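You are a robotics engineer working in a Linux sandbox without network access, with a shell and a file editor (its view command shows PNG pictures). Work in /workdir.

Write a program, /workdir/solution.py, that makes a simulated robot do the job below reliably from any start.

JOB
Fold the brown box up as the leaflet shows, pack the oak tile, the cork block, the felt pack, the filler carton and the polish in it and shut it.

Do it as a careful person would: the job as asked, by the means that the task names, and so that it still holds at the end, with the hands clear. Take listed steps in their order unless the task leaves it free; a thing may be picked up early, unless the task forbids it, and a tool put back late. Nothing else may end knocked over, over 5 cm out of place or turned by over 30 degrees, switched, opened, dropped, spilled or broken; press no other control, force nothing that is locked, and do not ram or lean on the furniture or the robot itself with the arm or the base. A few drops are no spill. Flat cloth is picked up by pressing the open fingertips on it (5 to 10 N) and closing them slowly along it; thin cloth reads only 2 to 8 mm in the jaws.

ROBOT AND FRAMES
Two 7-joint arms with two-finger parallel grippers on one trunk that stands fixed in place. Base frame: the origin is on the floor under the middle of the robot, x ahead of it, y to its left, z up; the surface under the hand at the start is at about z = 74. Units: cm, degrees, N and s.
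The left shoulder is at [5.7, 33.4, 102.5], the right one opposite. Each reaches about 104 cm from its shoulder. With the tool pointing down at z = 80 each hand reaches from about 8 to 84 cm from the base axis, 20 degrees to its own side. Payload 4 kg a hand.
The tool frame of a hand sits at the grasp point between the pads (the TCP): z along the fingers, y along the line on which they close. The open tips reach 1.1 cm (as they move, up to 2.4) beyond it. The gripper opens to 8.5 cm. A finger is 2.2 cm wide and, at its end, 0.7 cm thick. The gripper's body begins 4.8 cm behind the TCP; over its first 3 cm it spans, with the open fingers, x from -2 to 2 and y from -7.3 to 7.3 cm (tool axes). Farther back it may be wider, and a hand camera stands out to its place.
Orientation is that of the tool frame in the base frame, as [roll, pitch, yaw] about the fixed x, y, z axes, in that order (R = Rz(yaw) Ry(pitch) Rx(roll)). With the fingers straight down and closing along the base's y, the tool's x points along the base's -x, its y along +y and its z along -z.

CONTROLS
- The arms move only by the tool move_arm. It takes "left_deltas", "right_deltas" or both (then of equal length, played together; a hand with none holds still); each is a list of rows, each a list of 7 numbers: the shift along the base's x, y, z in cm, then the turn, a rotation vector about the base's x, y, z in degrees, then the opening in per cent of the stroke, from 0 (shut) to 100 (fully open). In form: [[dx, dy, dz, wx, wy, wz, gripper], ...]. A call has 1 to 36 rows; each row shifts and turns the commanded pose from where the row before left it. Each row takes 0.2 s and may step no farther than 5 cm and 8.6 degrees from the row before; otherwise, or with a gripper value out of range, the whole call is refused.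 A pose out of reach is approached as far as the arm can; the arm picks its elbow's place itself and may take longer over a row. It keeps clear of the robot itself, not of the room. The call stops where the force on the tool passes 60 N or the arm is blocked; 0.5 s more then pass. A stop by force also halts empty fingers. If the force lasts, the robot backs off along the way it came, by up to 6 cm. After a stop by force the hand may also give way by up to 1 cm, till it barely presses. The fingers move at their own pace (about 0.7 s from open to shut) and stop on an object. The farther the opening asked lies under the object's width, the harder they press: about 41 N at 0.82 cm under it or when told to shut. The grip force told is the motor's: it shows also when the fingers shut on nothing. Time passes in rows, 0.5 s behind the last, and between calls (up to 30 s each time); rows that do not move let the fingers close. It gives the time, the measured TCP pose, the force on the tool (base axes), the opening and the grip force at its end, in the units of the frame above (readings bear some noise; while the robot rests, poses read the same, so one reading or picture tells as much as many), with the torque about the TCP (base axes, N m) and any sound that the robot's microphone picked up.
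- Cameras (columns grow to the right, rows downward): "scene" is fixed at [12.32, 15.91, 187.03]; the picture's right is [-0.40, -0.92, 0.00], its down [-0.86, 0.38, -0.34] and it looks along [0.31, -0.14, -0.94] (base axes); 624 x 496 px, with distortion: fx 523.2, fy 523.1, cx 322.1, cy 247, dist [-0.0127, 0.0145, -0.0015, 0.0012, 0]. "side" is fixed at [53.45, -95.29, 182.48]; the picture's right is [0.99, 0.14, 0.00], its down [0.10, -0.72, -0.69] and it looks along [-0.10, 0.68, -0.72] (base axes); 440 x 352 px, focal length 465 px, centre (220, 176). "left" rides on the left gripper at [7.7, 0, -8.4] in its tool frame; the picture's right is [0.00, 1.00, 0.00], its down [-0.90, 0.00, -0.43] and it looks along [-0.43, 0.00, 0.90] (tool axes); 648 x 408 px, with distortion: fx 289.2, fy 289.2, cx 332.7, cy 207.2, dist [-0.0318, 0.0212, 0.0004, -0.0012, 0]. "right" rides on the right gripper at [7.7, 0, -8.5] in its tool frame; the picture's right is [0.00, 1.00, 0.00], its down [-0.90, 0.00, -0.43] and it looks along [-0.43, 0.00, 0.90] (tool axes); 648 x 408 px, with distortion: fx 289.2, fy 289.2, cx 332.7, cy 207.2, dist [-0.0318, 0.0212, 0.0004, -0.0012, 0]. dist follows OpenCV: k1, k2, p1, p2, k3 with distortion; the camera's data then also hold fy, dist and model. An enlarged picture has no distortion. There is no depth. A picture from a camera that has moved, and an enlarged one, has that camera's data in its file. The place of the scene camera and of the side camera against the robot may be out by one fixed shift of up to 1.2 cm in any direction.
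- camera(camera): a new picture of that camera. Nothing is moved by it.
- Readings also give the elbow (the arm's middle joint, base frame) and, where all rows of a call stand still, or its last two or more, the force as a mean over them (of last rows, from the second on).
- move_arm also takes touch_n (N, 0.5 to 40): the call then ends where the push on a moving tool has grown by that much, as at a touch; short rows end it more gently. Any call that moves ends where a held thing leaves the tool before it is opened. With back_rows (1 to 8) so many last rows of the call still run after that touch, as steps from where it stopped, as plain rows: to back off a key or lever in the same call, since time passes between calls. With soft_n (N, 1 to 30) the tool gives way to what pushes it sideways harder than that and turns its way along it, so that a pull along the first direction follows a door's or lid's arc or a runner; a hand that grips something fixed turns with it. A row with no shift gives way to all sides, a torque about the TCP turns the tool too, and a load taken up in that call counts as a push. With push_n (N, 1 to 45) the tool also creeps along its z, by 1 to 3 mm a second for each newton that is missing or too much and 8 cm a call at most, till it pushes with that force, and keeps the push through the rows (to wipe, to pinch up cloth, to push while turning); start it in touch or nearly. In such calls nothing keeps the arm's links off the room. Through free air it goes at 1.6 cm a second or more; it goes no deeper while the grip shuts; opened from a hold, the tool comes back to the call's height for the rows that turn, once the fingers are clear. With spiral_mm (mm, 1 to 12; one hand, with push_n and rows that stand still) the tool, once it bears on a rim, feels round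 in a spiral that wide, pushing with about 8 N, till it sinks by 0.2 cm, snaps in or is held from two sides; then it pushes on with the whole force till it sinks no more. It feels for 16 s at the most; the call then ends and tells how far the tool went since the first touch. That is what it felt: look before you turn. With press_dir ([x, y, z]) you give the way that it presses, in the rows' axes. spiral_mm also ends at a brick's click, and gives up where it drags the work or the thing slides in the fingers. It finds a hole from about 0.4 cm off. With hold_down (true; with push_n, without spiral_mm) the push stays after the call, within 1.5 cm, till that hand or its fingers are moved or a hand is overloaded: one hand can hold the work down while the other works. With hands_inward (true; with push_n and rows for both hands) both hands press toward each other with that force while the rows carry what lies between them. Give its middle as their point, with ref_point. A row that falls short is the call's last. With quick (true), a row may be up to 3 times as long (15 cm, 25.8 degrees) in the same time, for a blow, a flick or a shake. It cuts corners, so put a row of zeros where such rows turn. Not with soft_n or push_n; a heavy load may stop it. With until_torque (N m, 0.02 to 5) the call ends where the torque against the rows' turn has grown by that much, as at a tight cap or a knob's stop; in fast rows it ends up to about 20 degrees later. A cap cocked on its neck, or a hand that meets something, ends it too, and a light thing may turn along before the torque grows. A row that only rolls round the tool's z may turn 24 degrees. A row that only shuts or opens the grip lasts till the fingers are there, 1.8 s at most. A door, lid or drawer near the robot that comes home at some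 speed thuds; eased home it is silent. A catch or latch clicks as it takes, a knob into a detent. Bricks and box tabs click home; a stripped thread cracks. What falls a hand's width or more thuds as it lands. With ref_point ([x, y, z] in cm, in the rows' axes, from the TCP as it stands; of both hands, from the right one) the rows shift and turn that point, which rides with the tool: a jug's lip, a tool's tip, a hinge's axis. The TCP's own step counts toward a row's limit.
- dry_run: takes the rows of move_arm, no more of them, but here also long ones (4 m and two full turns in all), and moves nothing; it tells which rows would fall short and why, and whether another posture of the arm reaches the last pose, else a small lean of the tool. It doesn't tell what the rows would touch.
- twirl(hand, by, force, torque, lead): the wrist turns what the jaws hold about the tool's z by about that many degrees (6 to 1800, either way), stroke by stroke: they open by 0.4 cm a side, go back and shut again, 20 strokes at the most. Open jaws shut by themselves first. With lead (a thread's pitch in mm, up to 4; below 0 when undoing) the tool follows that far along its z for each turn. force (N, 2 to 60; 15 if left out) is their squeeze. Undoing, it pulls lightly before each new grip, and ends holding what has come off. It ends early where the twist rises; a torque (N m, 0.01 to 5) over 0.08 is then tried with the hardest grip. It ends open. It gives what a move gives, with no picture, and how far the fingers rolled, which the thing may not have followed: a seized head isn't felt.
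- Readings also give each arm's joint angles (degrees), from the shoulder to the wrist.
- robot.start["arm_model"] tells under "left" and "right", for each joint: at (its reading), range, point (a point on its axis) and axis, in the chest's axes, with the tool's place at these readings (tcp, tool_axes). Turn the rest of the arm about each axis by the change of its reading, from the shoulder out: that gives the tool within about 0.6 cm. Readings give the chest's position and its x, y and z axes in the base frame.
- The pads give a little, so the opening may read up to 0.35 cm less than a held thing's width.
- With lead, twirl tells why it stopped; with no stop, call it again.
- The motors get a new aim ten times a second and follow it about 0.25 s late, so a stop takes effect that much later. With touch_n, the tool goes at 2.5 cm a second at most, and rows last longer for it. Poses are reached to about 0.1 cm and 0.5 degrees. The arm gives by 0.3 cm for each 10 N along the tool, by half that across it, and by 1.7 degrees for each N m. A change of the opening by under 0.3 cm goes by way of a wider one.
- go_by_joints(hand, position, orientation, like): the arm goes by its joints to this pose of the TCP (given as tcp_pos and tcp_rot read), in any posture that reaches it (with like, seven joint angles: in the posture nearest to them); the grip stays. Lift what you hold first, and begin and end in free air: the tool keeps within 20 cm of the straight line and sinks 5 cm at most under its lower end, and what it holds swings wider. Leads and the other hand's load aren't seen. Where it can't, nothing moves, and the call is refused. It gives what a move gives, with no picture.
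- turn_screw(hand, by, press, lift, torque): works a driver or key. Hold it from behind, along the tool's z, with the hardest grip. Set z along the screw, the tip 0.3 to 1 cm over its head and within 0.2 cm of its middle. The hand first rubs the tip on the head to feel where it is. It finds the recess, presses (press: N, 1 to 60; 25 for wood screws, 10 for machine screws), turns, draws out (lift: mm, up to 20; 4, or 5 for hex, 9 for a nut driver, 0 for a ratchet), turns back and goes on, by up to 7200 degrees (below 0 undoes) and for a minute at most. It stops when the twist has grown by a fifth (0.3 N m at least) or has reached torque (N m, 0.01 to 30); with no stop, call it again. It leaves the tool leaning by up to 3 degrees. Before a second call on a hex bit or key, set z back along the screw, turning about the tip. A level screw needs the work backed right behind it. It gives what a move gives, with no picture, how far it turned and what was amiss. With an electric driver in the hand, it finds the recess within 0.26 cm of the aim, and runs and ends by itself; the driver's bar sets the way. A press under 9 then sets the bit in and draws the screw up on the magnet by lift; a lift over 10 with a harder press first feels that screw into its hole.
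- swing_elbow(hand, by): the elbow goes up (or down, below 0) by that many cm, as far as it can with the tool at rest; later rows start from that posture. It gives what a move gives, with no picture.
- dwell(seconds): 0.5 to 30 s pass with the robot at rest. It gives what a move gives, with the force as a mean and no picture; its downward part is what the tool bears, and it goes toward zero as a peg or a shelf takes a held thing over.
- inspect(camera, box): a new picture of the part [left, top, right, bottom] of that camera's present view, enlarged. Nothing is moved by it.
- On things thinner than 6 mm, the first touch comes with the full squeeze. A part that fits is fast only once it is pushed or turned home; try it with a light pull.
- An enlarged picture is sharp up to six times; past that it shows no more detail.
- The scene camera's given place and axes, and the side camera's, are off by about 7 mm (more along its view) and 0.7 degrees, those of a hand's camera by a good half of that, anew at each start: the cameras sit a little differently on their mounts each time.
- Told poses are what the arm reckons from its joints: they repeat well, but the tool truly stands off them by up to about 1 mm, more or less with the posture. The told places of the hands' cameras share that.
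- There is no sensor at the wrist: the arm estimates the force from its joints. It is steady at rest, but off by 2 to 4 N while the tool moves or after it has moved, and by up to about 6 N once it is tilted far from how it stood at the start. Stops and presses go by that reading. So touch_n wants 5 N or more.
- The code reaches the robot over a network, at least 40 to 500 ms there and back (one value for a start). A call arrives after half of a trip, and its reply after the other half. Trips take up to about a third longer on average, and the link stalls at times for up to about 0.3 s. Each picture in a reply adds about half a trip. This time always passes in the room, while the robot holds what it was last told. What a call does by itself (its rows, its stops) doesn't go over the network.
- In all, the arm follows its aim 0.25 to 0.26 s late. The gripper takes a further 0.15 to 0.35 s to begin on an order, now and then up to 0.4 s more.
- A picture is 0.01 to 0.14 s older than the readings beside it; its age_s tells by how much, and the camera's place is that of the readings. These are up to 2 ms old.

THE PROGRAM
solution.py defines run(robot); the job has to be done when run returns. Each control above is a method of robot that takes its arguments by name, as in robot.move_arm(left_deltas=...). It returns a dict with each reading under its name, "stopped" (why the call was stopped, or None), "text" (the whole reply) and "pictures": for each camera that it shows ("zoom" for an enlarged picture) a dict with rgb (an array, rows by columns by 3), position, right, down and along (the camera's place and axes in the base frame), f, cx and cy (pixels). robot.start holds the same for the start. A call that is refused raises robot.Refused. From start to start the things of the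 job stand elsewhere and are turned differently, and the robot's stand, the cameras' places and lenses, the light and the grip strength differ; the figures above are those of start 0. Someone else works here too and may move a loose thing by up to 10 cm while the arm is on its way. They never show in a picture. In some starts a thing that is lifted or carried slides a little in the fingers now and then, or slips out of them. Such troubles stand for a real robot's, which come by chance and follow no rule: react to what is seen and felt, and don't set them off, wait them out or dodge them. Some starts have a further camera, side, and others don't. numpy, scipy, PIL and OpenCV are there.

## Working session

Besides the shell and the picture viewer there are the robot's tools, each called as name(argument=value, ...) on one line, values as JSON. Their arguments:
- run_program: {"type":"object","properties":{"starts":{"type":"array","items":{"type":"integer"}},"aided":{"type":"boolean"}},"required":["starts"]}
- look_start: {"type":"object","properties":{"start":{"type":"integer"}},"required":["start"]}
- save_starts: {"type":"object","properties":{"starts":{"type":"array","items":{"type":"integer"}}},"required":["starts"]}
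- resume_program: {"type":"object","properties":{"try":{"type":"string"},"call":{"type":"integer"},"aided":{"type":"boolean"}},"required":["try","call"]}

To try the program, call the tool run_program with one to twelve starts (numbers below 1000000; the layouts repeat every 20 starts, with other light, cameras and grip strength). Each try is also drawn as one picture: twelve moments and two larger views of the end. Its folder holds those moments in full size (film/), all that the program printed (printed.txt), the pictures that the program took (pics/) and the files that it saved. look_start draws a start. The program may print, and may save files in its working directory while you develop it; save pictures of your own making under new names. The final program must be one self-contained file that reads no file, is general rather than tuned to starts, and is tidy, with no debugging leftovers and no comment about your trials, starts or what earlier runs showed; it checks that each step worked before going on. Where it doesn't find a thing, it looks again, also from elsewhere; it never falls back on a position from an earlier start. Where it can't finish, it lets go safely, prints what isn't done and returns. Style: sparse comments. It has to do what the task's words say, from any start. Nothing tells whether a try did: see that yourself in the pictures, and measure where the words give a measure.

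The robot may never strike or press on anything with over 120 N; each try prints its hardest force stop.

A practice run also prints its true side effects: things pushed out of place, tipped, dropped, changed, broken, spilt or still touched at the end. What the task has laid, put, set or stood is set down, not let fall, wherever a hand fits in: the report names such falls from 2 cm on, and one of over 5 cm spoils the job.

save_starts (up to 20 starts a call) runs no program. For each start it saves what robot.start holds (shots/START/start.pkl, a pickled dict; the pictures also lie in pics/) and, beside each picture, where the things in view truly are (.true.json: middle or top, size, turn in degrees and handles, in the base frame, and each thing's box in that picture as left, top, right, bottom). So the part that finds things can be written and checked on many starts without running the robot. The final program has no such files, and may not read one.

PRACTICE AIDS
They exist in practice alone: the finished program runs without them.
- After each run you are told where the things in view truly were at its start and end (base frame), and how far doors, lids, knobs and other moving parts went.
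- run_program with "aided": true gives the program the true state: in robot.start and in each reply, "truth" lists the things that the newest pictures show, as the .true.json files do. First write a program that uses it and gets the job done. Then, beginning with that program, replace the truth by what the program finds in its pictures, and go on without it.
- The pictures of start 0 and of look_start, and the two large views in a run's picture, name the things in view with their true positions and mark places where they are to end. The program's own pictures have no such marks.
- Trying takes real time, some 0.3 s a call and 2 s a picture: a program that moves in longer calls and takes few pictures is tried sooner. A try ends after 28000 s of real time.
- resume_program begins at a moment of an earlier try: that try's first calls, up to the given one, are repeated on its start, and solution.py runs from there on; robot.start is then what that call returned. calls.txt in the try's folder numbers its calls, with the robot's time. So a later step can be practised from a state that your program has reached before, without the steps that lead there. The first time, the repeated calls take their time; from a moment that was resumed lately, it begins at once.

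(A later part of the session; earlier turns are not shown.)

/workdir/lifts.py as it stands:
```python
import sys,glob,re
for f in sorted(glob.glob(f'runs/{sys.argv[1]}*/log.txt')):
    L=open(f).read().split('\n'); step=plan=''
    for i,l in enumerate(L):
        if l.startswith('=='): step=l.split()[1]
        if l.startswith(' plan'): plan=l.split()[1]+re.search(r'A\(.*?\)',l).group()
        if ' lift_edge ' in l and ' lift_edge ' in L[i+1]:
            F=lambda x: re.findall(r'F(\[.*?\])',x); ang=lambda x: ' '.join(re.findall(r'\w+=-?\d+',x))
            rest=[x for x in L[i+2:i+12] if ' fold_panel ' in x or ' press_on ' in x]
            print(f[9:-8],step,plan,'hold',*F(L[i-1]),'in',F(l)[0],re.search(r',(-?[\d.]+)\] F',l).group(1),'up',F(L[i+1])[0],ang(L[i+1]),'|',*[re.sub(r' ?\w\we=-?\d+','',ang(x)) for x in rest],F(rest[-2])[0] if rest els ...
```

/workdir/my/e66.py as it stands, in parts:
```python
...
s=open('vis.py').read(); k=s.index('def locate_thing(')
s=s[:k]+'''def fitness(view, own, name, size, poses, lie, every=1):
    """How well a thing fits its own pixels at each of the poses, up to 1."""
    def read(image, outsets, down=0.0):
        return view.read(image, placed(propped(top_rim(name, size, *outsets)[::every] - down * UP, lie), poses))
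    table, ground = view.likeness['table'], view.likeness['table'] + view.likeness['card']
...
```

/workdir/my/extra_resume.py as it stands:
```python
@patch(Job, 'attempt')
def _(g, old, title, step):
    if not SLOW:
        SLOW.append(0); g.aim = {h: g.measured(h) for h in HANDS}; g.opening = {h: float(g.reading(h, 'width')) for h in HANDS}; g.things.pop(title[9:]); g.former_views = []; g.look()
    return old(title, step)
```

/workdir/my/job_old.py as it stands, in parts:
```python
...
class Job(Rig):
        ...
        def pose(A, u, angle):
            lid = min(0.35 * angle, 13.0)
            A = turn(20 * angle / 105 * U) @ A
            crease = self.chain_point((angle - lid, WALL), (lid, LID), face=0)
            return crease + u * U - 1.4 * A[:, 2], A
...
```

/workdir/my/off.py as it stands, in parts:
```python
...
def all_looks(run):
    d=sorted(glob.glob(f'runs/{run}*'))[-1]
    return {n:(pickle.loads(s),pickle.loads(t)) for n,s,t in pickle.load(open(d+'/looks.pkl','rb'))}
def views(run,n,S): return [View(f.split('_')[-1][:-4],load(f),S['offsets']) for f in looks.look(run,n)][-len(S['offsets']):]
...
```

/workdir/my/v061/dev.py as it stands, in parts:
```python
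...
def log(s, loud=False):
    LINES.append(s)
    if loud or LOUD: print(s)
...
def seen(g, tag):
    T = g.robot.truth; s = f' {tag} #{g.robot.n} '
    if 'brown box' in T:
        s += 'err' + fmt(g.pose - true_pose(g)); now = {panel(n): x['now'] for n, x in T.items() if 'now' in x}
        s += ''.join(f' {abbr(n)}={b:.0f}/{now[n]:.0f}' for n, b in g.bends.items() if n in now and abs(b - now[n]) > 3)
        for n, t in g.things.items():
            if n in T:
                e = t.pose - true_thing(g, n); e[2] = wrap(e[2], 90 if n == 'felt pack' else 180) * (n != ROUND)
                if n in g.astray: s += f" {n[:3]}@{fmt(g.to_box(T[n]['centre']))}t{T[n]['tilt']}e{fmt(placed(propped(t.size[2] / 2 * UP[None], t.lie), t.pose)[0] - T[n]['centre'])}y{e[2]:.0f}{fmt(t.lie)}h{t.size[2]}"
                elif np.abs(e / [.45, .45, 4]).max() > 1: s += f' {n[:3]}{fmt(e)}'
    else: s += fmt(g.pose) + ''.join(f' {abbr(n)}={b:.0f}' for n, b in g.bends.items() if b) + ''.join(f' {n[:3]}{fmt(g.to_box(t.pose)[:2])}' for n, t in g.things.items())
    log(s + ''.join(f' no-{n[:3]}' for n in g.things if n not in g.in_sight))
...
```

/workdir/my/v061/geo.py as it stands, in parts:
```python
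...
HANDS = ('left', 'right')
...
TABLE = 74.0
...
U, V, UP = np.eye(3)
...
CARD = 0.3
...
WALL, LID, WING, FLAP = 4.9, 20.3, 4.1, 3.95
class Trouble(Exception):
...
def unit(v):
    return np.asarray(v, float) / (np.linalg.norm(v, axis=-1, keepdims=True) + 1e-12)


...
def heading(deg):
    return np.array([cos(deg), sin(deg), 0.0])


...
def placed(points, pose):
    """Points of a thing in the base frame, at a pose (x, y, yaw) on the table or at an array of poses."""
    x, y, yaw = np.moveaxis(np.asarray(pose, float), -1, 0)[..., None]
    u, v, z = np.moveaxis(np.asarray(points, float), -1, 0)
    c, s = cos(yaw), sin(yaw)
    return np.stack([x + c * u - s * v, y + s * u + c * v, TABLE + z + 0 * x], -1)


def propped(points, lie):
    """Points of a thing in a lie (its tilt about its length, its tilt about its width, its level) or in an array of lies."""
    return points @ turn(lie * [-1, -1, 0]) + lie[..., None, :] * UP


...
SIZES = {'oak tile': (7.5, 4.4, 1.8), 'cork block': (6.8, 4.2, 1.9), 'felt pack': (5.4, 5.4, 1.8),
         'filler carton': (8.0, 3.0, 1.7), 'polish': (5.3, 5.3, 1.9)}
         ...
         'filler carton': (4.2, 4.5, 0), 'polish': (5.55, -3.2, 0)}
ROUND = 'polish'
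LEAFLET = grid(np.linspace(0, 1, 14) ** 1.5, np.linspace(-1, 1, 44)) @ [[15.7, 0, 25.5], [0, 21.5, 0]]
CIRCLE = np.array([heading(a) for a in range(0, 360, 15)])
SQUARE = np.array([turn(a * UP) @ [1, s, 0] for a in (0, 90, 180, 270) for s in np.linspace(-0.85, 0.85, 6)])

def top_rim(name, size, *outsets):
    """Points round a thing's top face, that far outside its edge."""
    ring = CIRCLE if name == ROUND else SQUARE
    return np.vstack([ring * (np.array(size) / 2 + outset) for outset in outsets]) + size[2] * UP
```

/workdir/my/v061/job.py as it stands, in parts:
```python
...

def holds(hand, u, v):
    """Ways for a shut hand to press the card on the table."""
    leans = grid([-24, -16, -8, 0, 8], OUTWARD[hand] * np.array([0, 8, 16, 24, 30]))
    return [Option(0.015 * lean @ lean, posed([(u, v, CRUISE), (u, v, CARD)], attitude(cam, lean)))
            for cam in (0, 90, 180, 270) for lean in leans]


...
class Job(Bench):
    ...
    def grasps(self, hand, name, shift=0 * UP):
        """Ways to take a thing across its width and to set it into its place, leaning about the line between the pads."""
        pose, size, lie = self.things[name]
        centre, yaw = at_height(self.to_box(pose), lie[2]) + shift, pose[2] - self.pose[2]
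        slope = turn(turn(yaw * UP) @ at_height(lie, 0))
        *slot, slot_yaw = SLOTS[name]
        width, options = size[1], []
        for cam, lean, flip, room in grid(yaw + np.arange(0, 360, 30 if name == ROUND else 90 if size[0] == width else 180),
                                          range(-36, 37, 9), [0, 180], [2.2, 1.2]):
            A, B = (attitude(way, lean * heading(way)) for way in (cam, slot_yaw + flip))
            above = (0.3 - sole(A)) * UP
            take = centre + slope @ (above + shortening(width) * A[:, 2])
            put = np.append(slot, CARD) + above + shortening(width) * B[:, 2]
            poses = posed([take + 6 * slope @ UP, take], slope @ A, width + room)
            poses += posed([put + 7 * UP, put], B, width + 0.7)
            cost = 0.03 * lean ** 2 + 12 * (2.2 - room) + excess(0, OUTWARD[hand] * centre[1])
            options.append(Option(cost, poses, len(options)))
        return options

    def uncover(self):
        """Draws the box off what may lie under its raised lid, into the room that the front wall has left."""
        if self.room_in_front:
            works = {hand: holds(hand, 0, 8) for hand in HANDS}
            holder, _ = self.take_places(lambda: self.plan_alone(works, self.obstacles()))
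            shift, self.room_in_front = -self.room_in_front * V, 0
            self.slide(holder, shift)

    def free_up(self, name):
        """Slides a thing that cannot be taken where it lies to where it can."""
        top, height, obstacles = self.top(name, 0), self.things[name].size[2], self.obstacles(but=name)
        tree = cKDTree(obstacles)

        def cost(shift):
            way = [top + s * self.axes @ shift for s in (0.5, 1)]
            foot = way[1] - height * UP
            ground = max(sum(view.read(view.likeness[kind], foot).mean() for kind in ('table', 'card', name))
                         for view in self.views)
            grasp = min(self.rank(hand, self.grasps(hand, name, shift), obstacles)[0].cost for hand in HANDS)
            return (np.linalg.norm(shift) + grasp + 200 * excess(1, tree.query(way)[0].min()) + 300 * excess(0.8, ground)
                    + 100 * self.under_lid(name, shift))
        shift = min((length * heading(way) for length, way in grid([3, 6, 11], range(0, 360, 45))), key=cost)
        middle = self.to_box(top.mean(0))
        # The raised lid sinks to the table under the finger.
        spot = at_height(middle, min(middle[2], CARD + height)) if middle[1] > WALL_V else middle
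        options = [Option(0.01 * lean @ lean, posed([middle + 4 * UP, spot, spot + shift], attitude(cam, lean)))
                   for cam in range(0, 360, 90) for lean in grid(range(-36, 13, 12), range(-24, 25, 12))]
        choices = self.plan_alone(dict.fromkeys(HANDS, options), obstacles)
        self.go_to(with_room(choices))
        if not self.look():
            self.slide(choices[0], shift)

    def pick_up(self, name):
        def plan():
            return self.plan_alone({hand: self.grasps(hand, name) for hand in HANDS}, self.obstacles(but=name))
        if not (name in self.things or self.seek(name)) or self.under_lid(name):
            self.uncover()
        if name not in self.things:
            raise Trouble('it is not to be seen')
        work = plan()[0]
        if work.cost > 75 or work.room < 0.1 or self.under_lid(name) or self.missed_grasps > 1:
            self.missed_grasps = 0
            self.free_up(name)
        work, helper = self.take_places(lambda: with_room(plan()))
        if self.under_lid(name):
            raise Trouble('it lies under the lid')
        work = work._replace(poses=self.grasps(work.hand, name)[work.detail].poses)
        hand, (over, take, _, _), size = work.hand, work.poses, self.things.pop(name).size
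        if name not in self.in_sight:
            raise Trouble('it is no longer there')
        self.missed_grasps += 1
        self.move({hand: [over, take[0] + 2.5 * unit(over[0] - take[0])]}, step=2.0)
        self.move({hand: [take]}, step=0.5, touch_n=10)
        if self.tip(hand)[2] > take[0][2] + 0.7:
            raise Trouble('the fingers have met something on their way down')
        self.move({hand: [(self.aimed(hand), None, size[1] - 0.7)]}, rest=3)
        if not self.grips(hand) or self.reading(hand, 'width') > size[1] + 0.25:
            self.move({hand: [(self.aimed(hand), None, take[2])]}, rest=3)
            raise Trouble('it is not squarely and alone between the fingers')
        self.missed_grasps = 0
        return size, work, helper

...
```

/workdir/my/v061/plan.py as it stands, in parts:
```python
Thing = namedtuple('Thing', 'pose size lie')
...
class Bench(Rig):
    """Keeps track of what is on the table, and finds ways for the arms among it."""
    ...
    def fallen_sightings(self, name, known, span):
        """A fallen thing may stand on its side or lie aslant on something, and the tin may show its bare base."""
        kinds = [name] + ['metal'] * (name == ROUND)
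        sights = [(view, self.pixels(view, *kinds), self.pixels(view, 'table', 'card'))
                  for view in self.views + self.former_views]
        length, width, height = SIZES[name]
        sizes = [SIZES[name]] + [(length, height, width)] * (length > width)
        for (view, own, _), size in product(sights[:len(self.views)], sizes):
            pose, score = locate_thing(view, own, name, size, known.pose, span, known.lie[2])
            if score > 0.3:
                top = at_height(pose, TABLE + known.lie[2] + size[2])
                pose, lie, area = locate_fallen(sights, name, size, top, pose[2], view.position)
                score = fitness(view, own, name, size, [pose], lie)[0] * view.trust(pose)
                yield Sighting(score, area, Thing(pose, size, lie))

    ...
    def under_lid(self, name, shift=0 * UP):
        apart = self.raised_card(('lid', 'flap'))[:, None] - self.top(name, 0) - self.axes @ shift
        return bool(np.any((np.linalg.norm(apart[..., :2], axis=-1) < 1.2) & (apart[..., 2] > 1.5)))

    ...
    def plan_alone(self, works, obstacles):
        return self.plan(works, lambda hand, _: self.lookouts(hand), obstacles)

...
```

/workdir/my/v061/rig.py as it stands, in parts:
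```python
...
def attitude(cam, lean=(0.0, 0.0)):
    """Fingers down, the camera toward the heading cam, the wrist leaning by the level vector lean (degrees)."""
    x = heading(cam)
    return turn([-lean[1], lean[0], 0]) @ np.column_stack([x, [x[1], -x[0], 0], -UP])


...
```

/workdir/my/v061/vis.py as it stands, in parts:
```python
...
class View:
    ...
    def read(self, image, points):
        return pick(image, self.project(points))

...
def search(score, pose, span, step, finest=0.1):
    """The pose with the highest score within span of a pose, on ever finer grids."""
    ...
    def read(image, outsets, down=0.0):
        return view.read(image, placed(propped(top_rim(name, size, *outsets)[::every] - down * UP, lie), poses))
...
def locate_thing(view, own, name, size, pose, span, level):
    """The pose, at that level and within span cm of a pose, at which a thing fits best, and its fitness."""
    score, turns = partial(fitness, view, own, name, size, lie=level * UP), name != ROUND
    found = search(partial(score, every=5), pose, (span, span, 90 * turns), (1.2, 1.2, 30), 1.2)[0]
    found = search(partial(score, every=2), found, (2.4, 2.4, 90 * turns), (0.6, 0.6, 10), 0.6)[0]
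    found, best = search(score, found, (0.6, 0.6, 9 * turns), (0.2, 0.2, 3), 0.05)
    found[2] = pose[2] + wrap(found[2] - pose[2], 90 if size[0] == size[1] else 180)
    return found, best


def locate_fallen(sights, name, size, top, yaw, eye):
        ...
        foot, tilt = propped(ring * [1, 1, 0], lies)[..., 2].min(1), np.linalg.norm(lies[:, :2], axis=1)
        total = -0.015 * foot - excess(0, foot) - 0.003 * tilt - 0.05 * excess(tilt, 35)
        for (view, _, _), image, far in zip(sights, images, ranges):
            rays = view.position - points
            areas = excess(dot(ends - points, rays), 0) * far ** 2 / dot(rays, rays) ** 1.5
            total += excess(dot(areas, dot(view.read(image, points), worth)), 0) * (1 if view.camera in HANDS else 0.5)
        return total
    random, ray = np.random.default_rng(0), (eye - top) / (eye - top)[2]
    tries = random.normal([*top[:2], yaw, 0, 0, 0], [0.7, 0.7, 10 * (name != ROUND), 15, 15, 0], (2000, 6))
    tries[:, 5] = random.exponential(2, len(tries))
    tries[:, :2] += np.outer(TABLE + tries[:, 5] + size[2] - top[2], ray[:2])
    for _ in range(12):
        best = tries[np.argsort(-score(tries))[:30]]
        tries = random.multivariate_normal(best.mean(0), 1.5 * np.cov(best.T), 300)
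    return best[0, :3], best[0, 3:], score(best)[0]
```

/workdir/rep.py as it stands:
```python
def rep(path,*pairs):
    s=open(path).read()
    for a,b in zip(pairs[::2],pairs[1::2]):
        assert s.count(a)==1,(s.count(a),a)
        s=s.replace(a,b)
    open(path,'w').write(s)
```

```bash
cd /workdir && python3 lifts.py 061 | awk '$2==7' | cut -c1-170; python3 lifts.py 059 | awk '$2==7' | cut -c1-170; python3 lifts.py 054 | awk '$2==7' | cut -c1-170; echo;  python3 lifts.py 061 | awk '$2==9||$2==10' | sort -k2,2n | cut -c1-170; python3 lifts.py 054 | awk '$2==9' | cut -c1-170
```

```text
start1000 7 rA(90;-0,-0) hold [-3,5,41] [2,-1,7] in [0,-14,9] 0 up [3,-7,3] iw=14 wt=23 fw=16 | 
start1001 7 rA(-90;-0,-0) hold [2,2,33] [-1,0,5] in [-1,-14,4] -0 up [2,-6,-0] iw=14 wt=24 fw=16 | 
start1003 7 rA(90;-0,-0) hold [0,5,39] [0,-3,8] in [-0,-15,7] -0 up [1,-10,2] iw=14 wt=18 fw=19 | 
start1006 7 rA(-90;8,-0) hold [-1,3,38] [1,-2,5] in [0,-15,6] -0 up [1,0,0] fw=2 | 
start1006 7 rA(-90;-0,-0) hold [-2,4,40] [-1,-0,6] in [2,-13,6] -0 up [-0,-4,-0] iw=8 wt=21 fw=25 | 
start1008 7 rA(90;-0,-0) hold [1,3,39] [1,-0,8] in [-1,-12,8] 0 up [2,-7,1] iw=14 wt=16 fw=20 | 
start1010 7 rA(-90;8,-0) hold [1,3,36] [-1,-1,6] in [-2,-14,7] 0 up [-0,-0,2] wt=2 | 
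start1010 7 rA(-90;-0,-0) hold [-1,6,37] [-2,-0,7] in [0,-11,8] 0 up [-0,-3,-1] iw=8 wt=34 fw=17 | 
start1015 7 rA(-90;8,-0) hold [-1,7,43] [-1,-2,6] in [-2,-13,5] 0.1 up [0,-2,-1] fw=2 | 
start1017 7 rA(-90;-0,-0) hold [0,5,41] [1,-3,9] in [-0,-15,7] 0 up [4,-6,2] iw=14 fw=13 wt=31 | 
start1002 7 rA(-90;-0,-0) hold [3,7,36] [-0,0,8] in [0,-12,7] 0 up [1,-6,3] iw=14 fw=17 wt=22 | 
start1005 7 rA(-90;8,-0) hold [2,6,38] [1,-1,7] in [1,-15,7] 0 up [2,-6,-0] iw=14 wt=20 fw=17 | 
start1009 7 rA(90;-0,-0) hold [-3,4,42] [2,-2,9] in [0,-14,8] -0 up [2,-8,2] wt=25 fw=15 iw=14 | 
start1011 7 rA(-90;-0,-0) hold [-1,4,39] [-3,-1,8] in [-3,-15,8] 0 up [1,-4,2] iw=14 wt=29 fw=12 | 
start1013 7 rA(-90;-0,-0) hold [0,5,34] [-1,0,6] in [0,-12,6] -0 up [1,-8,3] iw=14 wt=18 fw=19 | 
start1016 7 rA(90;8,-0) hold [1,6,41] [-1,-1,7] in [-2,-14,8] 0 up [-1,-1,1]  | 
start64 7 rA(90;-0,-0) hold [1,4,40] [-1,-1,7] in [-1,-13,8] -0 up [-1,-1,0] wt=3 iw=-2 | 
start67 7 rA(-90;-0,-0) hold [0,6,42] [-0,-1,8] in [-0,-17,7] 0 up [2,-7,0] iw=14 wt=31 fw=13 | 
start45 7 rA(-90;8,-0) hold [-1,5,42] [1,-1,5] in [3,-15,5] 0 up [1,-0,-0]  | 
start45 7 rA(-90;-0,-0) hold [2,6,41] [1,-1,5] in [1,-11,6] -0 up [-0,-1,-2] fw=18 wt=28 iw=11 | 
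start46 7 rA(90;-0,-0) hold [1,6,38] [0,-0,5] in [-0,-13,7] -0 up [1,-7,-1] iw=14 wt=22 fw=17 | 
start52 7 rA(-90;-0,-0) hold [2,5,39] [-2,-0,5] in [-1,-14,7] -0 up [-0,-6,2] wt=34 fw=12 iw=14 | 
start54 7 rA(-90;-0,-0) hold [3,5,39] [0,1,8] in [2,-14,9] -0 up [4,-7,1] wt=30 iw=14 fw=13 | 

start1000 9 rA(-180;-0,-14) hold [7,2,36] [1,-0,7] in [-18,1,6] 0.1 up [-17,3,9] Nw=45 | Nw=156 Nw=93 [-1,3,7]
start1001 9 lA(-180;-0,7) hold [7,-1,30] [-1,-1,6] in [-19,-1,7] 0 up [-18,-4,7] Nw=45 | Nw=154 Nw=92 [1,-1,5]
start1003 9 rA(-180;-0,-7) hold [6,2,35] [0,-3,9] in [-18,-1,7] 0 up [-19,-3,8] Nw=40 | Nw=155 Nw=93 [0,-0,7]
start1006 9 rA(-180;-0,-14) hold [4,-1,40] [0,-1,5] in [-19,0,5] 0 up [-18,1,8] Nw=47 | Nw=153 Nw=92 [-2,-1,6]
start1008 9 rA(-180;-0,-7) hold [8,-1,36] [-0,-1,10] in [-19,-1,10] 0.1 up [-18,3,7] Nw=40 | Nw=156 Nw=93 [-1,2,6]
start1010 9 rA(0;-0,-21) hold [5,-1,31] [0,-1,4] in [-19,0,6] 0.2 up [-18,-0,6] Nw=39 | Nw=152 Nw=91 [-0,1,6]
start1015 9 lA(-180;-0,-7) hold [2,-3,23] [-3,1,8] in [-20,1,10] 0.1 up [-2,0,2]  |   [-1,0,2]
start1015 9 rA(-180;-0,-21) hold [6,2,36] [-1,-0,5] in [-18,1,5] 0.2 up [-20,-1,6] Nw=37 | Nw=154 Nw=92 [-1,3,6]
start1017 9 rA(-180;-0,-0) hold [4,0,43] [0,-5,8] in [-18,1,8] 0 up [-19,-0,7] Nw=40 | Nw=156 Nw=93 [1,-1,6]
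start1017 9 rA(-180;-0,-7) hold [6,-1,41] [1,-2,0] in [-15,-2,7] 0.3 up [1,-2,-0]  |   [1,-0,0]
start1000 10 lA(0;-0,-0) hold [-7,-3,29] [-1,-0,5] in [13,-3,4] -0.1 up [17,-0,7] Fw=47 | Fw=156 Fw=93 [2,-2,6]
start1001 10 rA(0;-0,-14) hold [-6,-1,41] [0,-1,2] in [16,-3,1] 0 up [17,-2,7] Fw=50 | Fw=153 Fw=92 [5,1,3]
start1003 10 lA(0;-0,7) hold [-9,-4,34] [-1,3,5] in [14,1,6] 0 up [16,2,9] Fw=47 | Fw=156 Fw=94 [4,0,4]
start1006 10 lA(0;-0,7) hold [-7,-2,31] [-2,-3,5] in [16,-4,5] 0 up [17,-1,8] Fw=47 | Fw=155 Fw=92 [5,-3,4]
start1008 10 lA(0;-4,14) hold [-7,-3,33] [0,-1,5] in [15,-1,6] 0.2 up [17,1,8] Fw=48 | Fw=156 Fw=93 [4,-1,4]
start1010 10 lA(-0;-20,14) hold [-7,0,30] [-2,-1,7] in [17,-0,5] 0.5 up [-0,-2,0]  | Fw=2  [-0,-2,0]
start1010 10 lA(-0;-20,7) hold [-6,0,26] [-1,-1,7] in [18,-2,5] 0.4 up [16,-0,7] Fw=47 | Fw=156 Fw=94 [3,-2,5]
start1015 10 lA(0;-12,7) hold [-7,-2,29] [-2,-0,7] in [13,0,6] 0.3 up [16,1,8] Fw=44 | Fw=157 Fw=94 [1,0,7]
start1017 10 lA(0;-0,7) hold [-6,-4,41] [-2,2,9] in [16,4,7] 0.1 up [19,-1,11] Fw=48 | Fw=160 Fw=96 [3,-1,5]
start45 9 lA(-180;-0,7) hold [5,-2,40] [2,2,8] in [-21,0,10] 0.1 up [-21,-0,13] Nw=45 | Nw=157 Nw=93 [-3,-1,6]
start46 9 rA(-180;-0,-14) hold [5,2,35] [-1,1,7] in [-20,2,6] 0 up [-19,2,5] Nw=42 | Nw=154 Nw=91 [-1,0,7]
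start52 9 rA(-180;-0,-7) hold [8,1,36] [-1,-1,1] in [-1,-3,3] 0.3 up [-2,-1,-1]  |   [-3,-2,0]
start52 9 rA(-180;-0,-14) hold [5,-0,41] [-1,-0,2] in [-20,0,1] 0.2 up [-21,-3,11] Nw=46 | Nw=156 Nw=93 [-4,-3,5]
start54 9 rA(-180;-0,-0) hold [8,0,43] [1,-0,1] in [-16,0,1] 0.1 up [-17,0,8] Nw=43 | Nw=158 Nw=94 [0,-1,7]
```

```bash
cd /workdir && cat > my/t31.py <<'E'
import sys,glob,re,collections
R=collections.defaultdict(list)
for f in sorted(glob.glob('runs/0[3-6]*/log.txt')):
    L=open(f).read().split('\n'); step=plan=''
    for i,l in enumerate(L):
        if l.startswith('=='): step=l.split()[1]
        if l.startswith(' plan'): plan=l.split()[3]
        if step=='7' and ' lift_edge ' in l and ' lift_edge ' in L[i+1]:
            m=re.search(r'wt=(\d+)',L[i+1]); ok=bool(m) and int(m.group(1))>8
            R[re.sub(r',-23,9','',plan)].append(f[5:8]+'/'+f[14:-8]+('' if ok else '!!'))
for k,v in sorted(R.items()): print(k,*v)
E
python3 my/t31.py; grep -A14 "^== 7" runs/061_start1006/log.txt | cut -c1-170;  grep -A16 "^== 9" runs/061_start1015/log.txt | cut -c1-170; grep -B12 -A3 "TROUBLE #153" runs/061_start1017/log.txt | cut -c1-170
```

```text
[0]A(-90;-0,-0) 041/30 041/34 044/1 044/2 045/7 046/12 046/14 046/17 054/52 054/54 058/67!! 059/1002 059/67 061/1001 061/1017
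[0]A(-90;8,-0) 035/6 041/25 041/33 041/35 044/0 044/7 045/35 046/4 061/1006!! 061/1010!! 061/1015!!
[0]A(90;-0,-0) 035/19 041/24 044/3!! 044/8 044/9!! 046/18 054/46 058/1018 058/64!! 059/1009 059/64!! 061/1000 061/1003 061/1008
[0]A(90;8,-0) 044/5
[2.5]A(-90;-0,-0) 046/13 059/1013 061/1006 061/1010
[5.6]A(-90;-0,-0) 046/11 058/1011 059/1011
[5.6]A(-90;8,-0) 054/45!! 059/1005
[8.5]A(90;8,-0) 035/16!! 035/16!!
[8.6]A(-90;-0,-0) 054/45
[8.6]A(90;8,-0) 046/16!! 059/1016!!
== 7 raise the front wall #92 t229
 plan r c3 [0,-23,9]A(-90;8,-0) sw32 r9.0 + l c1 [0,6,9]A(0;-0,8) sw32 r3.5 gap4.9
 #93 t236 travel l:[-0.1,6,9] F[1,-2,-1] r:[0.1,-23.1,8.9] F[0,-1,-1] 
 look #96 err[-0.1,-0.1,-0.2] no-fil no-pol
 #97 t242 hold_down l:[-0,6,1.2] F[-0,-4,-0] r:[0,-22.8,0.9] F[0,-1,1] 
 #98 t244 hold_down l:[-0.1,6,0.2] F[-1,3,38] r:[0.1,-22.8,0] F[1,-2,5] 
 #99 t245 lift_edge r:[0.1,-22,-0] F[0,-15,6] 
 #100 t250 lift_edge r:[-0.1,-19.5,5.7] F[1,0,0] fw=2 
 #102 t255 raise_front r:[0,-22.6,0.2] F[-0,-2,1] 
 #104 t267 raise_front r:[0.1,-6.3,4.4] F[-0,-1,0] wt=7 
 #105 t268 rise r:[0.1,-6.4,12] F[1,-1,-0] 
 #106 t270 rise l:[-0.1,5.9,9] F[-0,-3,1] 
 look #109 err[-0,0,-0.2] wt=12/7 no-fel
TROUBLE #109 the front wall is bent by only 0 degrees
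 #110 t275 let_go r:[0.7,-6.4,14.8] F[-0,-1,1] box[0,-0,0.2,0] 
== 9 fold the near wing up #133 t284
 plan l c2 [-15.6,22.5,7]A(-180;-0,-7) sw32 r9.0 + r c18 [4.5,20.5,9]A(0;-8,-30) sw32 r1.0 gap3.4
 #134 t290 travel l:[-15.6,22.5,7] F[-1,1,1] r:[4.4,20.5,8.8] F[-1,1,1] box[-0.1,-0.1,-0.4,0] 
 elbow right 55->32.0 q[23,74,-56,39,51,52,-69]
 look #138 err[0.2,0.1,0.4] fel[0.4,0.7,-2.1] no-fel
 #139 t296 hold_down r:[4.5,20.6,1.7] F[-1,-1,1] l:[-15.6,23.3,0.8] F[-1,0,1] 
 #140 t298 hold_down r:[4.4,20.5,0.5] F[2,-3,23] l:[-15.6,23.3,-0] F[-3,1,8] 
 #141 t299 lift_edge l:[-14.8,23.3,0.1] F[-20,1,10] 
 #142 t303 lift_edge l:[-12.6,23.2,2.9] F[-2,0,2] box[0.1,-0.1,-0.4,0] 
 #143 t306 fold_panel l:[-8.1,23.2,1.3] F[-1,0,2] 
 #145 t316 fold_panel l:[-12.9,23.3,3.1] F[1,2,2] 
 #146 t317 rise l:[-12.9,23.3,9] F[-1,0,2] r:[4.6,20.5,9] F[1,0,-0] 
 look #149 err[0.1,0,0] fel[0.4,0.7,-2.1] no-fel
TROUBLE #149 the near wing is bent by only 0 degrees
 #150 t321 let_go l:[-13.1,23,12] F[-1,1,2] box[-0.1,-0.1,-0,0] 
 #151 t323 let_go r:[3.9,19.1,11.4] F[-1,-1,1] 
 look #154 err[0.1,0.1,-0] fel[0.4,0.7,-2.1] no-fel
 plan r c5 [-15.6,27,7]A(-180;-0,-7) sw32 r9.0 + l c2 [4.5,29,9]A(0;8,-0) sw32 r9.0 gap6.2
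 #137 t317 travel l:[4.5,29,8.8] F[-1,-0,-1] r:[-15.7,27,7] F[-0,-0,-0] 
 elbow right 65->32.0 q[28,66,-74,84,65,71,83]
 look #142 err[-0.2,0.1,0.1] no-pol
 #143 t324 hold_down l:[4.5,28.9,1.2] F[-1,-2,1] r:[-15.6,27.8,0.9] F[1,-2,2] box[0.1,-0.2,-0.1,0] 
 #144 t326 hold_down l:[4.5,28.9,0.3] F[6,-1,41] r:[-15.6,27.7,-0.4] F[1,-2,0] 
 #145 t328 lift_edge r:[-14.8,27.7,0.3] F[-15,-2,7] 
 #146 t331 lift_edge r:[-12.2,27.3,2.6] F[1,-2,-0] 
 #147 t335 fold_panel r:[-8,27.4,1.2] F[1,-0,0] 
 #149 t344 fold_panel r:[-12.7,27.6,3.1] F[1,-1,2] 
 #150 t347 rise l:[4.5,28.8,8.9] F[0,-1,-0] r:[-12.7,27.6,8.9] F[1,-1,1] 
 look #153 err[-0.2,0.1,0.2] no-pol
TROUBLE #153 the near wing is bent by only 0 degrees
 #154 t351 let_go r:[-12.7,27.2,11.8] F[1,-1,0] 
 #155 t352 let_go l:[5.1,28.8,11.8] F[-1,-1,-1] 
 look #158 err[-0.2,0.1,0.1] no-cor no-pol
```

```bash
cd /workdir && cat > my/e70.py <<'E'
from rep import rep
rep('geo.py','''def top_rim(name, size, *outsets):
    """Points round a thing's top face, that far outside its edge."""
    ring = CIRCLE if name == ROUND else SQUARE
''','''def looks_round(name, size):
    return name == TIN and size[0] == size[1]


def top_rim(name, size, *outsets):
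    """Points round a thing's top face, that far outside its edge."""
    ring = CIRCLE if looks_round(name, size) else SQUARE
''',"ROUND = 'polish'","TIN = 'polish'")
rep('vis.py',"lie=level * UP), name != ROUND","lie=level * UP), not looks_round(name, size)",
"10 * (name != ROUND)","10 * (not looks_round(name, size))")
rep('plan.py',"(name == ROUND)","(name == TIN)",
'''        sizes = [SIZES[name]] + [(length, height, width)] * (length > width)
        for (view, own, _), size in product(sights[:len(self.views)], sizes):
''','''        for (view, own, _), size in product(sights[:len(self.views)], [SIZES[name], (length, height, width)]):
''')
rep('job.py','''def holds(hand, u, v):
    """Ways for a shut hand to press the card on the table."""''','''def holds(hand, u, v, *further):
    """Ways for a shut hand to press the card on the table, and to go on to further points."""''',
"(u, v, CARD)], attitude(cam, lean)))","(u, v, CARD), *further], attitude(cam, lean)))",
"30 if name == ROUND else 90 if size[0] == width else 180","180 if size[0] > width else 30 if name == TIN else 90",
"holds(hand, 0, 8) for hand in HANDS","holds(hand, 0, self.room_in_front, CARD * UP) for hand in HANDS",
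'''    def free_up(self, name):
        """Slides a thing that cannot be taken where it lies to where it can."""
        top, height, obstacles = self.top(name, 0), self.things[name].size[2], self.obstacles(but=name)
        tree = cKDTree(obstacles)
''','''    def free_up(self, name):
        """Slides a thing that cannot be taken where it lies to where it can. One that stands too tall is laid flat by that."""
        top, obstacles, (pose, (_, _, height), _) = self.top(name, 0), self.obstacles(but=name), self.things[name]
        tree, along = cKDTree(obstacles), heading(pose[2] - self.pose[2])
''',"+ 100 * self.under_lid(name, shift))","+ 100 * self.under_lid(name, shift) + 100 * (height > WALL) * abs(unit(shift) @ along))",
'''            return self.plan_alone({hand: self.grasps(hand, name) for hand in HANDS}, self.obstacles(but=name))
''','''            return self.plan_alone({hand: self.grasps(hand, name) for hand in HANDS}, self.obstacles(but=name))

        def awkward():
            return self.under_lid(name) or self.things[name].size[2] > WALL
''',"work.room < 0.1 or self.under_lid(name) or self.missed_grasps","work.room < 0.1 or awkward() or self.missed_grasps",
'''        if self.under_lid(name):
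            raise Trouble('it lies under the lid')''','''        if awkward():
            raise Trouble('it lies under the lid or stands on its edge')''')
rep('dev.py',"n != ROUND","n != TIN")
E
PYTHONPATH=. python3 my/e70.py; grep -ln ROUND *.py my/off.py my/t17.py my/t29.py; cat my/off.py; awk 'length>125{print FILENAME": "FNR}' geo.py vis.py plan.py job.py rig.py
```

```text
solution.py
my/t29.py
import sys,glob; sys.path.insert(0,'.')
exec(open('geo.py').read()+open('vis.py').read())
from util import load,pickle
import looks
def panel(n): return n[10:].replace('left', 'near').replace('right', 'far').replace('lid wing', 'wing').replace('lid flap', 'flap').replace('side wall', 'side')
def all_looks(run):
    d=sorted(glob.glob(f'runs/{run}*'))[-1]
    return {n:(pickle.loads(s),pickle.loads(t)) for n,s,t in pickle.load(open(d+'/looks.pkl','rb'))}
def views(run,n,S): return [View(f.split('_')[-1][:-4],load(f),S['offsets']) for f in looks.look(run,n)][-len(S['offsets']):]
def tbends(T): return {panel(n):x['now'] for n,x in T.items() if 'now' in x}
def tpose(T): b=T['brown box']; return np.array(b['centre'][:2]+[b['yaw']])
def stepcalls(run):
    d=sorted(glob.glob(f'runs/{run}*'))[-1]
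    return {int(l.split()[1]):int(l.split('#')[1].split()[0]) for l in open(d+'/log.txt') if l.startswith('==')}
job.py: 307
```

```bash
cd /workdir && sed -i 's/ROUND/TIN/g' my/t29.py && python3 - <<'E'
import sys; sys.path.insert(0,'.')
from rep import rep
rep('job.py','where it can. One that stands too tall is laid flat by that."""','where it can. That lays one flat that stands too tall."""')
E
cat > my/t32.py <<'E'
exec(open('my/off.py').read()); exec(open('rig.py').read()+open('plan.py').read())
for run in sys.argv[1:]:
    L=all_looks(run); ns=sorted(L); cnt={}
    for i,n in enumerate(ns[:-1]):
        S,T=L[n]; S2=L[ns[i+1]][0]
        for name in ('felt pack','polish'):
            if name not in S['astray'] or T[name]['centre'][2]>TABLE+7.5: continue
            cnt[name]=cnt.get(name,0)+1
            if cnt[name]>5: continue
            g=Bench.__new__(Bench); g.__dict__.update(S); g.things={k:Thing(*t) for k,t in S['things'].items()}; g.pose,g.bends=S2['pose'],S2['bends']
            g.views=views(run,n,S); g.former_views=views(run,ns[i-1],S); t=T[name]
            known=g.things.get(name,Thing(g.pose,SIZES[name],np.zeros(3))); span=13 if name in g.things else 70
            ss=list(g.fallen_sightings(name,known,span)); good=[s for s in ss if s.fitness>(0.67 if span>13 else 0.55)]
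            def d(s):
                e=placed(propped(s.thing.size[2]/2*UP[None],s.thing.lie),s.thing.pose)[0]-t['centre']
                return f"h{s.thing.size[2]} f{s.fitness:.2f} m{s.merit:.2f} e{np.linalg.norm(e):.1f}"
            best=max(good,key=lambda s:s.merit) if good else None
            oth=[s for s in ss if not best or s.thing.size!=best.thing.size]
            print(run[:3],run[9:],n,name[:4],f"t{t['tilt']:.0f}",d(best) if best else 'NONE','|',d(max(oth,key=lambda s:s.merit)) if oth else '',flush=True)
E
(time python3 my/t32.py 061_start1015 059_start1009 059_start1013 061_start1000 061_start1001 061_start1003 061_start1006 061_start1008 > my/a.txt) 2>&1 | grep real & python3 my/t32.py 061_start1010 061_start1017 059_start1002 059_start1011 059_start1016 059_start64 > my/b.txt; wait; cat my/a.txt my/b.txt
```

```text
real	4m30.773s
061 1015 336 felt t90 h1.8 f0.79 m1.01 e0.7 | h5.4 f0.76 m0.83 e0.2
061 1015 341 felt t90 h5.4 f1.14 m0.78 e0.1 | h1.8 f0.37 m0.63 e0.3
061 1015 346 felt t90 h5.4 f1.14 m0.91 e0.2 | 
061 1015 350 felt t90 h5.4 f1.11 m0.96 e0.1 | h1.8 f0.26 m0.82 e1.1
061 1015 355 felt t90 h5.4 f0.76 m0.70 e0.1 | h1.8 f0.38 m0.74 e0.2
059 1009 330 felt t90 h5.4 f0.69 m0.40 e0.3 | h1.8 f0.35 m0.35 e0.8
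059 1009 334 felt t90 h5.4 f0.68 m0.39 e0.3 | h1.8 f0.36 m0.29 e0.7
059 1009 340 felt t90 h5.4 f0.68 m0.51 e0.3 | h1.8 f0.29 m0.47 e0.6
059 1009 346 felt t90 NONE | h5.4 f0.66 m0.61 e0.3
059 1009 351 felt t90 h5.4 f0.67 m0.55 e0.3 | h1.8 f0.31 m0.52 e0.5
059 1013 309 felt t0 NONE | h1.8 f0.31 m1.88 e0.1
059 1013 313 felt t0 h1.8 f1.06 m2.24 e0.1 | h5.4 f0.66 m1.36 e2.2
059 1013 317 felt t0 h1.8 f1.05 m2.17 e0.2 | h5.4 f0.01 m1.20 e2.2
059 1013 437 poli t98 NONE | h5.3 f0.01 m176.34 e40.2
059 1013 441 poli t98 NONE | h5.3 f-0.36 m4.37 e24.5
059 1013 447 poli t98 NONE | h5.3 f-0.58 m1070.00 e24.5
059 1013 453 poli t98 NONE | h5.3 f0.00 m330.50 e27.1
059 1013 458 poli t98 h1.9 f0.78 m0.60 e37.4 | h5.3 f-0.84 m117.89 e27.8
061 1000 311 felt t19 h1.8 f0.75 m1.74 e0.1 | h5.4 f0.51 m1.06 e1.3
061 1000 315 felt t19 h1.8 f0.95 m1.54 e0.1 | h5.4 f0.43 m0.90 e1.6
061 1000 397 poli t0 h1.9 f1.13 m1.87 e0.2 | h5.3 f0.34 m1.86 e61.7
061 1000 401 poli t0 h1.9 f1.13 m1.70 e0.2 | h5.3 f-0.38 m14.44 e16.2
061 1001 333 felt t0 NONE | h5.4 f0.04 m0.29 e44.7
061 1001 337 felt t0 h1.8 f1.06 m1.51 e0.1 | h5.4 f0.74 m0.91 e2.0
061 1001 341 felt t0 h1.8 f1.09 m2.54 e0.2 | h5.4 f0.38 m1.42 e2.2
061 1001 424 poli t180 h1.9 f0.98 m1.73 e0.1 | h5.3 f0.28 m1.08 e48.9
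061 1001 428 poli t180 h1.9 f1.00 m1.98 e0.2 | h5.3 f-0.58 m1.99 e14.9
061 1001 448 poli t180 h1.9 f0.74 m1.99 e0.1 | h5.3 f0.50 m1.20 e2.2
061 1001 453 poli t180 h1.9 f0.74 m1.72 e0.3 | h5.3 f0.04 m75.08 e23.9
061 1003 315 felt t0 h1.8 f0.70 m1.61 e0.3 | h5.4 f0.59 m0.98 e2.5
061 1003 319 felt t0 h1.8 f1.04 m1.68 e0.4 | h5.4 f0.04 m0.97 e2.7
061 1003 401 poli t0 h1.9 f0.86 m1.60 e0.2 | h5.3 f-0.92 m1.10 e56.3
061 1003 405 poli t0 h1.9 f1.12 m1.37 e0.2 | h5.3 f0.42 m36.51 e16.3
061 1006 336 felt t0 h1.8 f0.98 m1.91 e0.7 | h5.4 f0.84 m1.16 e2.7
061 1006 340 felt t0 h1.8 f1.02 m1.74 e0.5 | h5.4 f-0.03 m1.05 e3.3
061 1006 423 poli t0 h1.9 f0.86 m1.37 e0.3 | h5.3 f0.23 m2.47 e71.8
061 1006 427 poli t0 h1.9 f1.12 m1.31 e0.1 | h5.3 f-0.35 m10.87 e16.6
061 1008 323 felt t0 h1.8 f1.02 m2.42 e0.3 | h5.4 f0.48 m1.36 e2.2
061 1008 327 felt t0 h1.8 f1.09 m2.14 e0.2 | h5.4 f-0.90 m1.26 e3.0
061 1008 409 poli t0 NONE | h5.3 f-0.05 m18.55 e51.2
061 1008 413 poli t0 h1.9 f1.09 m1.85 e0.1 | h5.3 f-0.11 m4.58 e23.0
061 1008 417 poli t0 h1.9 f1.08 m1.79 e0.2 | h5.3 f0.54 m0.94 e2.6
061 1010 351 felt t0 NONE | h1.8 f0.57 m2.19 e0.4
061 1010 355 felt t0 h1.8 f1.06 m2.42 e0.2 | h5.4 f0.32 m1.56 e3.1
061 1010 359 felt t0 h1.8 f1.07 m2.53 e0.2 | h5.4 f0.62 m1.50 e2.2
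061 1010 474 poli t0 h1.9 f0.76 m1.77 e0.1 | h5.3 f0.18 m1.53 e39.8
061 1010 478 poli t0 h1.9 f1.08 m1.70 e0.1 | h5.3 f0.54 m1.08 e2.6
061 1017 361 felt t180 h1.8 f0.78 m2.44 e0.2 | h5.4 f0.34 m1.39 e2.5
061 1017 365 felt t180 h1.8 f0.66 m2.53 e0.3 | h5.4 f0.78 m1.38 e2.5
061 1017 443 poli t0 h1.9 f0.78 m1.89 e0.2 | h5.3 f-0.57 m234.74 e19.5
061 1017 447 poli t0 h1.9 f1.15 m1.89 e0.2 | h5.3 f-0.11 m1.09 e2.5
061 1017 460 poli t0 NONE | h5.3 f-0.31 m171.50 e21.0
061 1017 464 poli t0 h1.9 f1.00 m1.93 e0.3 | h5.3 f-0.14 m119.99 e31.7
061 1017 468 poli t0 h1.9 f1.10 m1.84 e0.2 | h5.3 f-0.08 m38.03 e18.1
059 1002 356 felt t0 h1.8 f0.68 m1.75 e0.3 | h5.4 f0.62 m1.13 e2.5
059 1002 360 felt t0 h1.8 f1.07 m1.72 e0.3 | h5.4 f-0.00 m1.02 e2.3
059 1002 443 poli t0 h1.9 f0.86 m1.62 e0.1 | h5.3 f-0.09 m3.63 e50.6
059 1002 447 poli t0 h1.9 f1.11 m1.58 e0.2 | h5.3 f0.57 m0.93 e2.3
059 1011 320 felt t180 h1.8 f1.13 m2.25 e0.3 | h5.4 f0.48 m1.30 e2.2
059 1011 324 felt t180 h1.8 f1.02 m2.20 e0.3 | h5.4 f0.44 m1.36 e1.9
059 1011 331 felt t180 h5.4 f0.76 m0.83 e3.0 | h1.8 f0.38 m1.57 e2.4
059 1011 335 felt t180 h1.8 f1.14 m1.77 e0.2 | h5.4 f0.54 m0.82 e2.7
059 1011 341 felt t180 h1.8 f0.97 m1.64 e0.2 | h5.4 f0.48 m0.73 e2.1
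059 1011 429 poli t0 NONE | h5.3 f-0.00 m46.98 e34.7
059 1011 433 poli t0 h1.9 f1.15 m1.85 e0.2 | h5.3 f-0.76 m24.61 e70.3
059 1011 437 poli t0 h1.9 f1.12 m1.93 e0.3 | h5.3 f0.11 m1.17 e2.2
059 1016 323 felt t0 h1.8 f0.98 m2.43 e0.4 | h5.4 f-0.10 m1.45 e2.4
059 1016 327 felt t0 h1.8 f1.06 m2.16 e0.4 | h5.4 f0.03 m1.27 e2.3
059 1016 425 poli t0 h1.9 f0.87 m1.35 e0.2 | h5.3 f0.11 m2.43 e62.0
059 1016 429 poli t0 h1.9 f0.73 m0.82 e1.1 | h5.3 f-0.28 m7.84 e16.7
059 1016 434 poli t0 h1.9 f1.02 m1.62 e0.6 | h5.3 f-0.33 m1.04 e4.9
059 64 336 felt t0 NONE | h5.4 f-0.87 m0.02 e37.0
059 64 340 felt t0 h1.8 f0.70 m0.67 e0.4 | h5.4 f0.62 m0.37 e2.6
059 64 344 felt t0 h1.8 f0.95 m1.49 e0.3 | h5.4 f0.00 m0.80 e2.2
059 64 357 felt t0 h1.8 f1.10 m1.29 e0.1 | h5.4 f0.58 m0.66 e2.2
059 64 361 felt t0 h1.8 f1.09 m2.60 e0.1 | h5.4 f0.60 m1.26 e2.2
059 64 443 poli t0 h1.9 f0.87 m1.32 e0.2 | h5.3 f-0.12 m324.40 e57.1
059 64 447 poli t0 h1.9 f1.11 m1.06 e0.2 | h5.3 f-0.22 m153.17 e15.8
059 64 456 poli t0 h1.9 f1.06 m1.55 e0.2 | h5.3 f-1.15 m399.49 e17.6
059 64 460 poli t0 h1.9 f0.87 m1.22 e0.1 | h5.3 f-0.25 m130.45 e40.1
059 64 464 poli t0 h1.9 f1.14 m1.09 e0.1 | h5.3 f0.16 m0.65 e22.5
```

```bash
cd /workdir && cat > my/e71.py <<'E'
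from rep import rep
rep('geo.py','''def looks_round(name, size):
    return name == TIN and size[0] == size[1]


''','',"if looks_round(name, size) else","if name == TIN else")
rep('vis.py',"lie=level * UP), not looks_round(name, size)","lie=level * UP), name != TIN","10 * (not looks_round(name, size))","10 * (name != TIN)")
rep('plan.py','''        for (view, own, _), size in product(sights[:len(self.views)], [SIZES[name], (length, height, width)]):
''','''        sizes = [SIZES[name]] + [(length, height, width)] * (name != TIN)
        for (view, own, _), size in product(sights[:len(self.views)], sizes):
''')
rep('job.py',"180 if size[0] > width else 30 if name == TIN else 90","30 if name == TIN else 90 if size[0] == width else 180")
E
PYTHONPATH=. python3 my/e71.py; rm extra.py; sh fall.sh 200 3; python3 my/t17.py . 'runs/054_start46' 2 | tail -8; cp my/extra_resume.py extra.py; python3 mk.py 15 061_start1015 15; sed -i 's/^CALL0=.*/CALL0=329/' solution.py; sed -n 325,332p runs/061_start1015/calls.txt
```

```text
     20 DONE
4 5 LEAF 0.4
5 0 BIGJOINT 86
5 4 l c25 [-16.1,-12.4,6]A(180;4,-8) sw32 r9.0 + r c19 [6,-3,9]A(-0;8,-16) sw52 r0.5 gap1.7
('felt pack', False) 5 unseen 1 med 0.05 p95 0.07
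('felt pack', True) 3 unseen 0 med 0.08 p95 0.79
('filler carton', False) 7 unseen 2 med 0.11 p95 0.33
('filler carton', True) 2 unseen 0 med 0.24 p95 0.28
('oak tile', False) 2 unseen 0 med 0.07 p95 0.08
('oak tile', True) 6 unseen 0 med 0.13 p95 0.35
('polish', False) 8 unseen 1 med 0.15 p95 0.31

resume runs/061_start1015 314
325 652.7 s dwell
326 652.9 s camera
327 653.0 s camera
328 655.5 s move_arm
329 656.5 s move_arm
330 656.6 s camera
331 656.8 s camera
332 657.0 s camera
```

resume_program(try="runs/061_start1015", call=329, aided=true)

```text
start 1015: the program ran to its end; ended at 755 s after 55 calls; force stops 0; side effects: none; picture: runs/062_start1015/film.png
truly, at the start (base frame, cm): brown box middle [60.5, 4.5, 74.1], turned -15.0 degrees; oak tile middle [85.9, 46.9, 74.9], turned 46.0 degrees; brown box inside top [60.5, 4.7, 74.3], turned -15.0 degrees; cork block middle [59.5, 51.7, 74.9], turned -89.0 degrees; felt pack middle [54.6, -23.1, 74.9], turned 157.0 degrees; filler carton middle [77.0, -35.9, 74.8], turned 171.0 degrees; polish middle [52.5, -37.7, 74.9], turned 100.0 degrees; brown box left back ear middle [51.7, 20.4, 74.1], turned to 0.0 degrees (shut 90.0, open 0.0); brown box left lid wing middle [56.0, 32.7, 74.1], turned to 0.0 degrees (shut 90.0, open 0.0); brown box left side middle [48.3, 7.8, 74.1], turned to 0.0 degrees (shut 90.0, open 0.0); brown box back wall middle [63.9, 17.2, 74.1], turned to -0.0 degrees (shut 90.0, open 0.0); brown box lid middle [67.1, 29.4, 74.1], turned to 0.0 degrees (shut 90.0, open 0.0); brown box left front ear middle [44.9, -5.0, 74.1], turned to -0.0 degrees (shut 90.0, open 0.0); brown box inner wall middle [55.7, -13.5, 74.1], turned to 0.0 degrees (shut 90.0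, open 0.0); brown box wall top middle [56.4, -10.9, 74.1], turned to 0.0 degrees (shut 90.0, open 0.0); brown box front wall middle [57.1, -8.2, 74.1], turned to -0.0 degrees (shut 90.0, open 0.0)
truly, at the end (base frame, cm): brown box middle [58.4, 0.6, 74.1], turned -15.0 degrees; oak tile middle [55.1, 5.7, 75.2], turned 74.0 degrees; brown box inside top [58.4, 0.8, 74.3], turned -15.0 degrees; cork block middle [57.5, -2.8, 76.4], turned -106.0 degrees; felt pack middle [52.3, -1.0, 75.2], turned -16.0 degrees; filler carton middle [77.0, -35.9, 74.8], turned 171.0 degrees; polish middle [52.5, -37.7, 74.9], turned 100.0 degrees; brown box wall top middle [55.6, -9.4, 79.0], turned to 94.7 degrees (shut 90.0, open 0.0); brown box left lid wing middle [55.6, 26.4, 81.9], turned to 91.9 degrees (shut 90.0, open 0.0); brown box left side middle [48.7, 3.3, 76.6], turned to 91.2 degrees (shut 90.0, open 0.0); brown box left front ear middle [48.7, -7.5, 76.5], turned to 89.6 degrees (shut 90.0, open 0.0); brown box inner wall middle [55.7, -9.0, 76.6], turned to 84.5 degrees (shut 90.0, open 0.0); brown box front wall middle [55.5, -9.7, 76.6], turned to 89.5 degrees (shut 90.0, open 0.0); brown box lid middle [64.9, 24.2, 80.0], turned to -2.2 degrees (shut 90.0, open 0.0); brown box lid flap middle [67.8, 34.7, 85.2], turned to 22.0 degrees (shut 90.0, open 0.0); brown box left back ear middle [54.1, 12.5, 76.5], turned to 90.4 degrees (shut 90.0, open 0.0)
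truly, parts that move: brown box left back ear turns from 90 (shut) to 0 (open) degrees: 0 at the start, -74.2 to 160.6 on the way, 90.4 at the end; brown box left lid wing turns from 90 (shut) to 0 (open) degrees: 0 at the start, 0 to 155.7 on the way, 91.9 at the end; brown box left side turns from 90 (shut) to 0 (open) degrees: 0 at the start, 0 to 159.5 on the way, 91.2 at the end; brown box back wall turns from 90 (shut) to 0 (open) degrees: -0 at the start, -0.2 to 90.6 on the way, 28.1 at the end; brown box lid turns from 90 (shut) to 0 (open) degrees: 0 at the start, -2.2 to 0.2 on the way, -2.2 at the end; brown box left front ear turns from 90 (shut) to 0 (open) degrees: -0 at the start, -74.3 to 164.1 on the way, 89.6 at the end; brown box inner wall turns from 90 (shut) to 0 (open) degrees: 0 at the start, -1.1 to 109.2 on the way, 84.5 at the end; brown box wall top turns from 90 (shut) to 0 (open) degrees: 0 at the start, -1.3 to 98.9 on the way, 94.7 at the end
Could not pack the felt pack: it lies under the lid or stands on its edge
DONE #384 t754 cpu47
```

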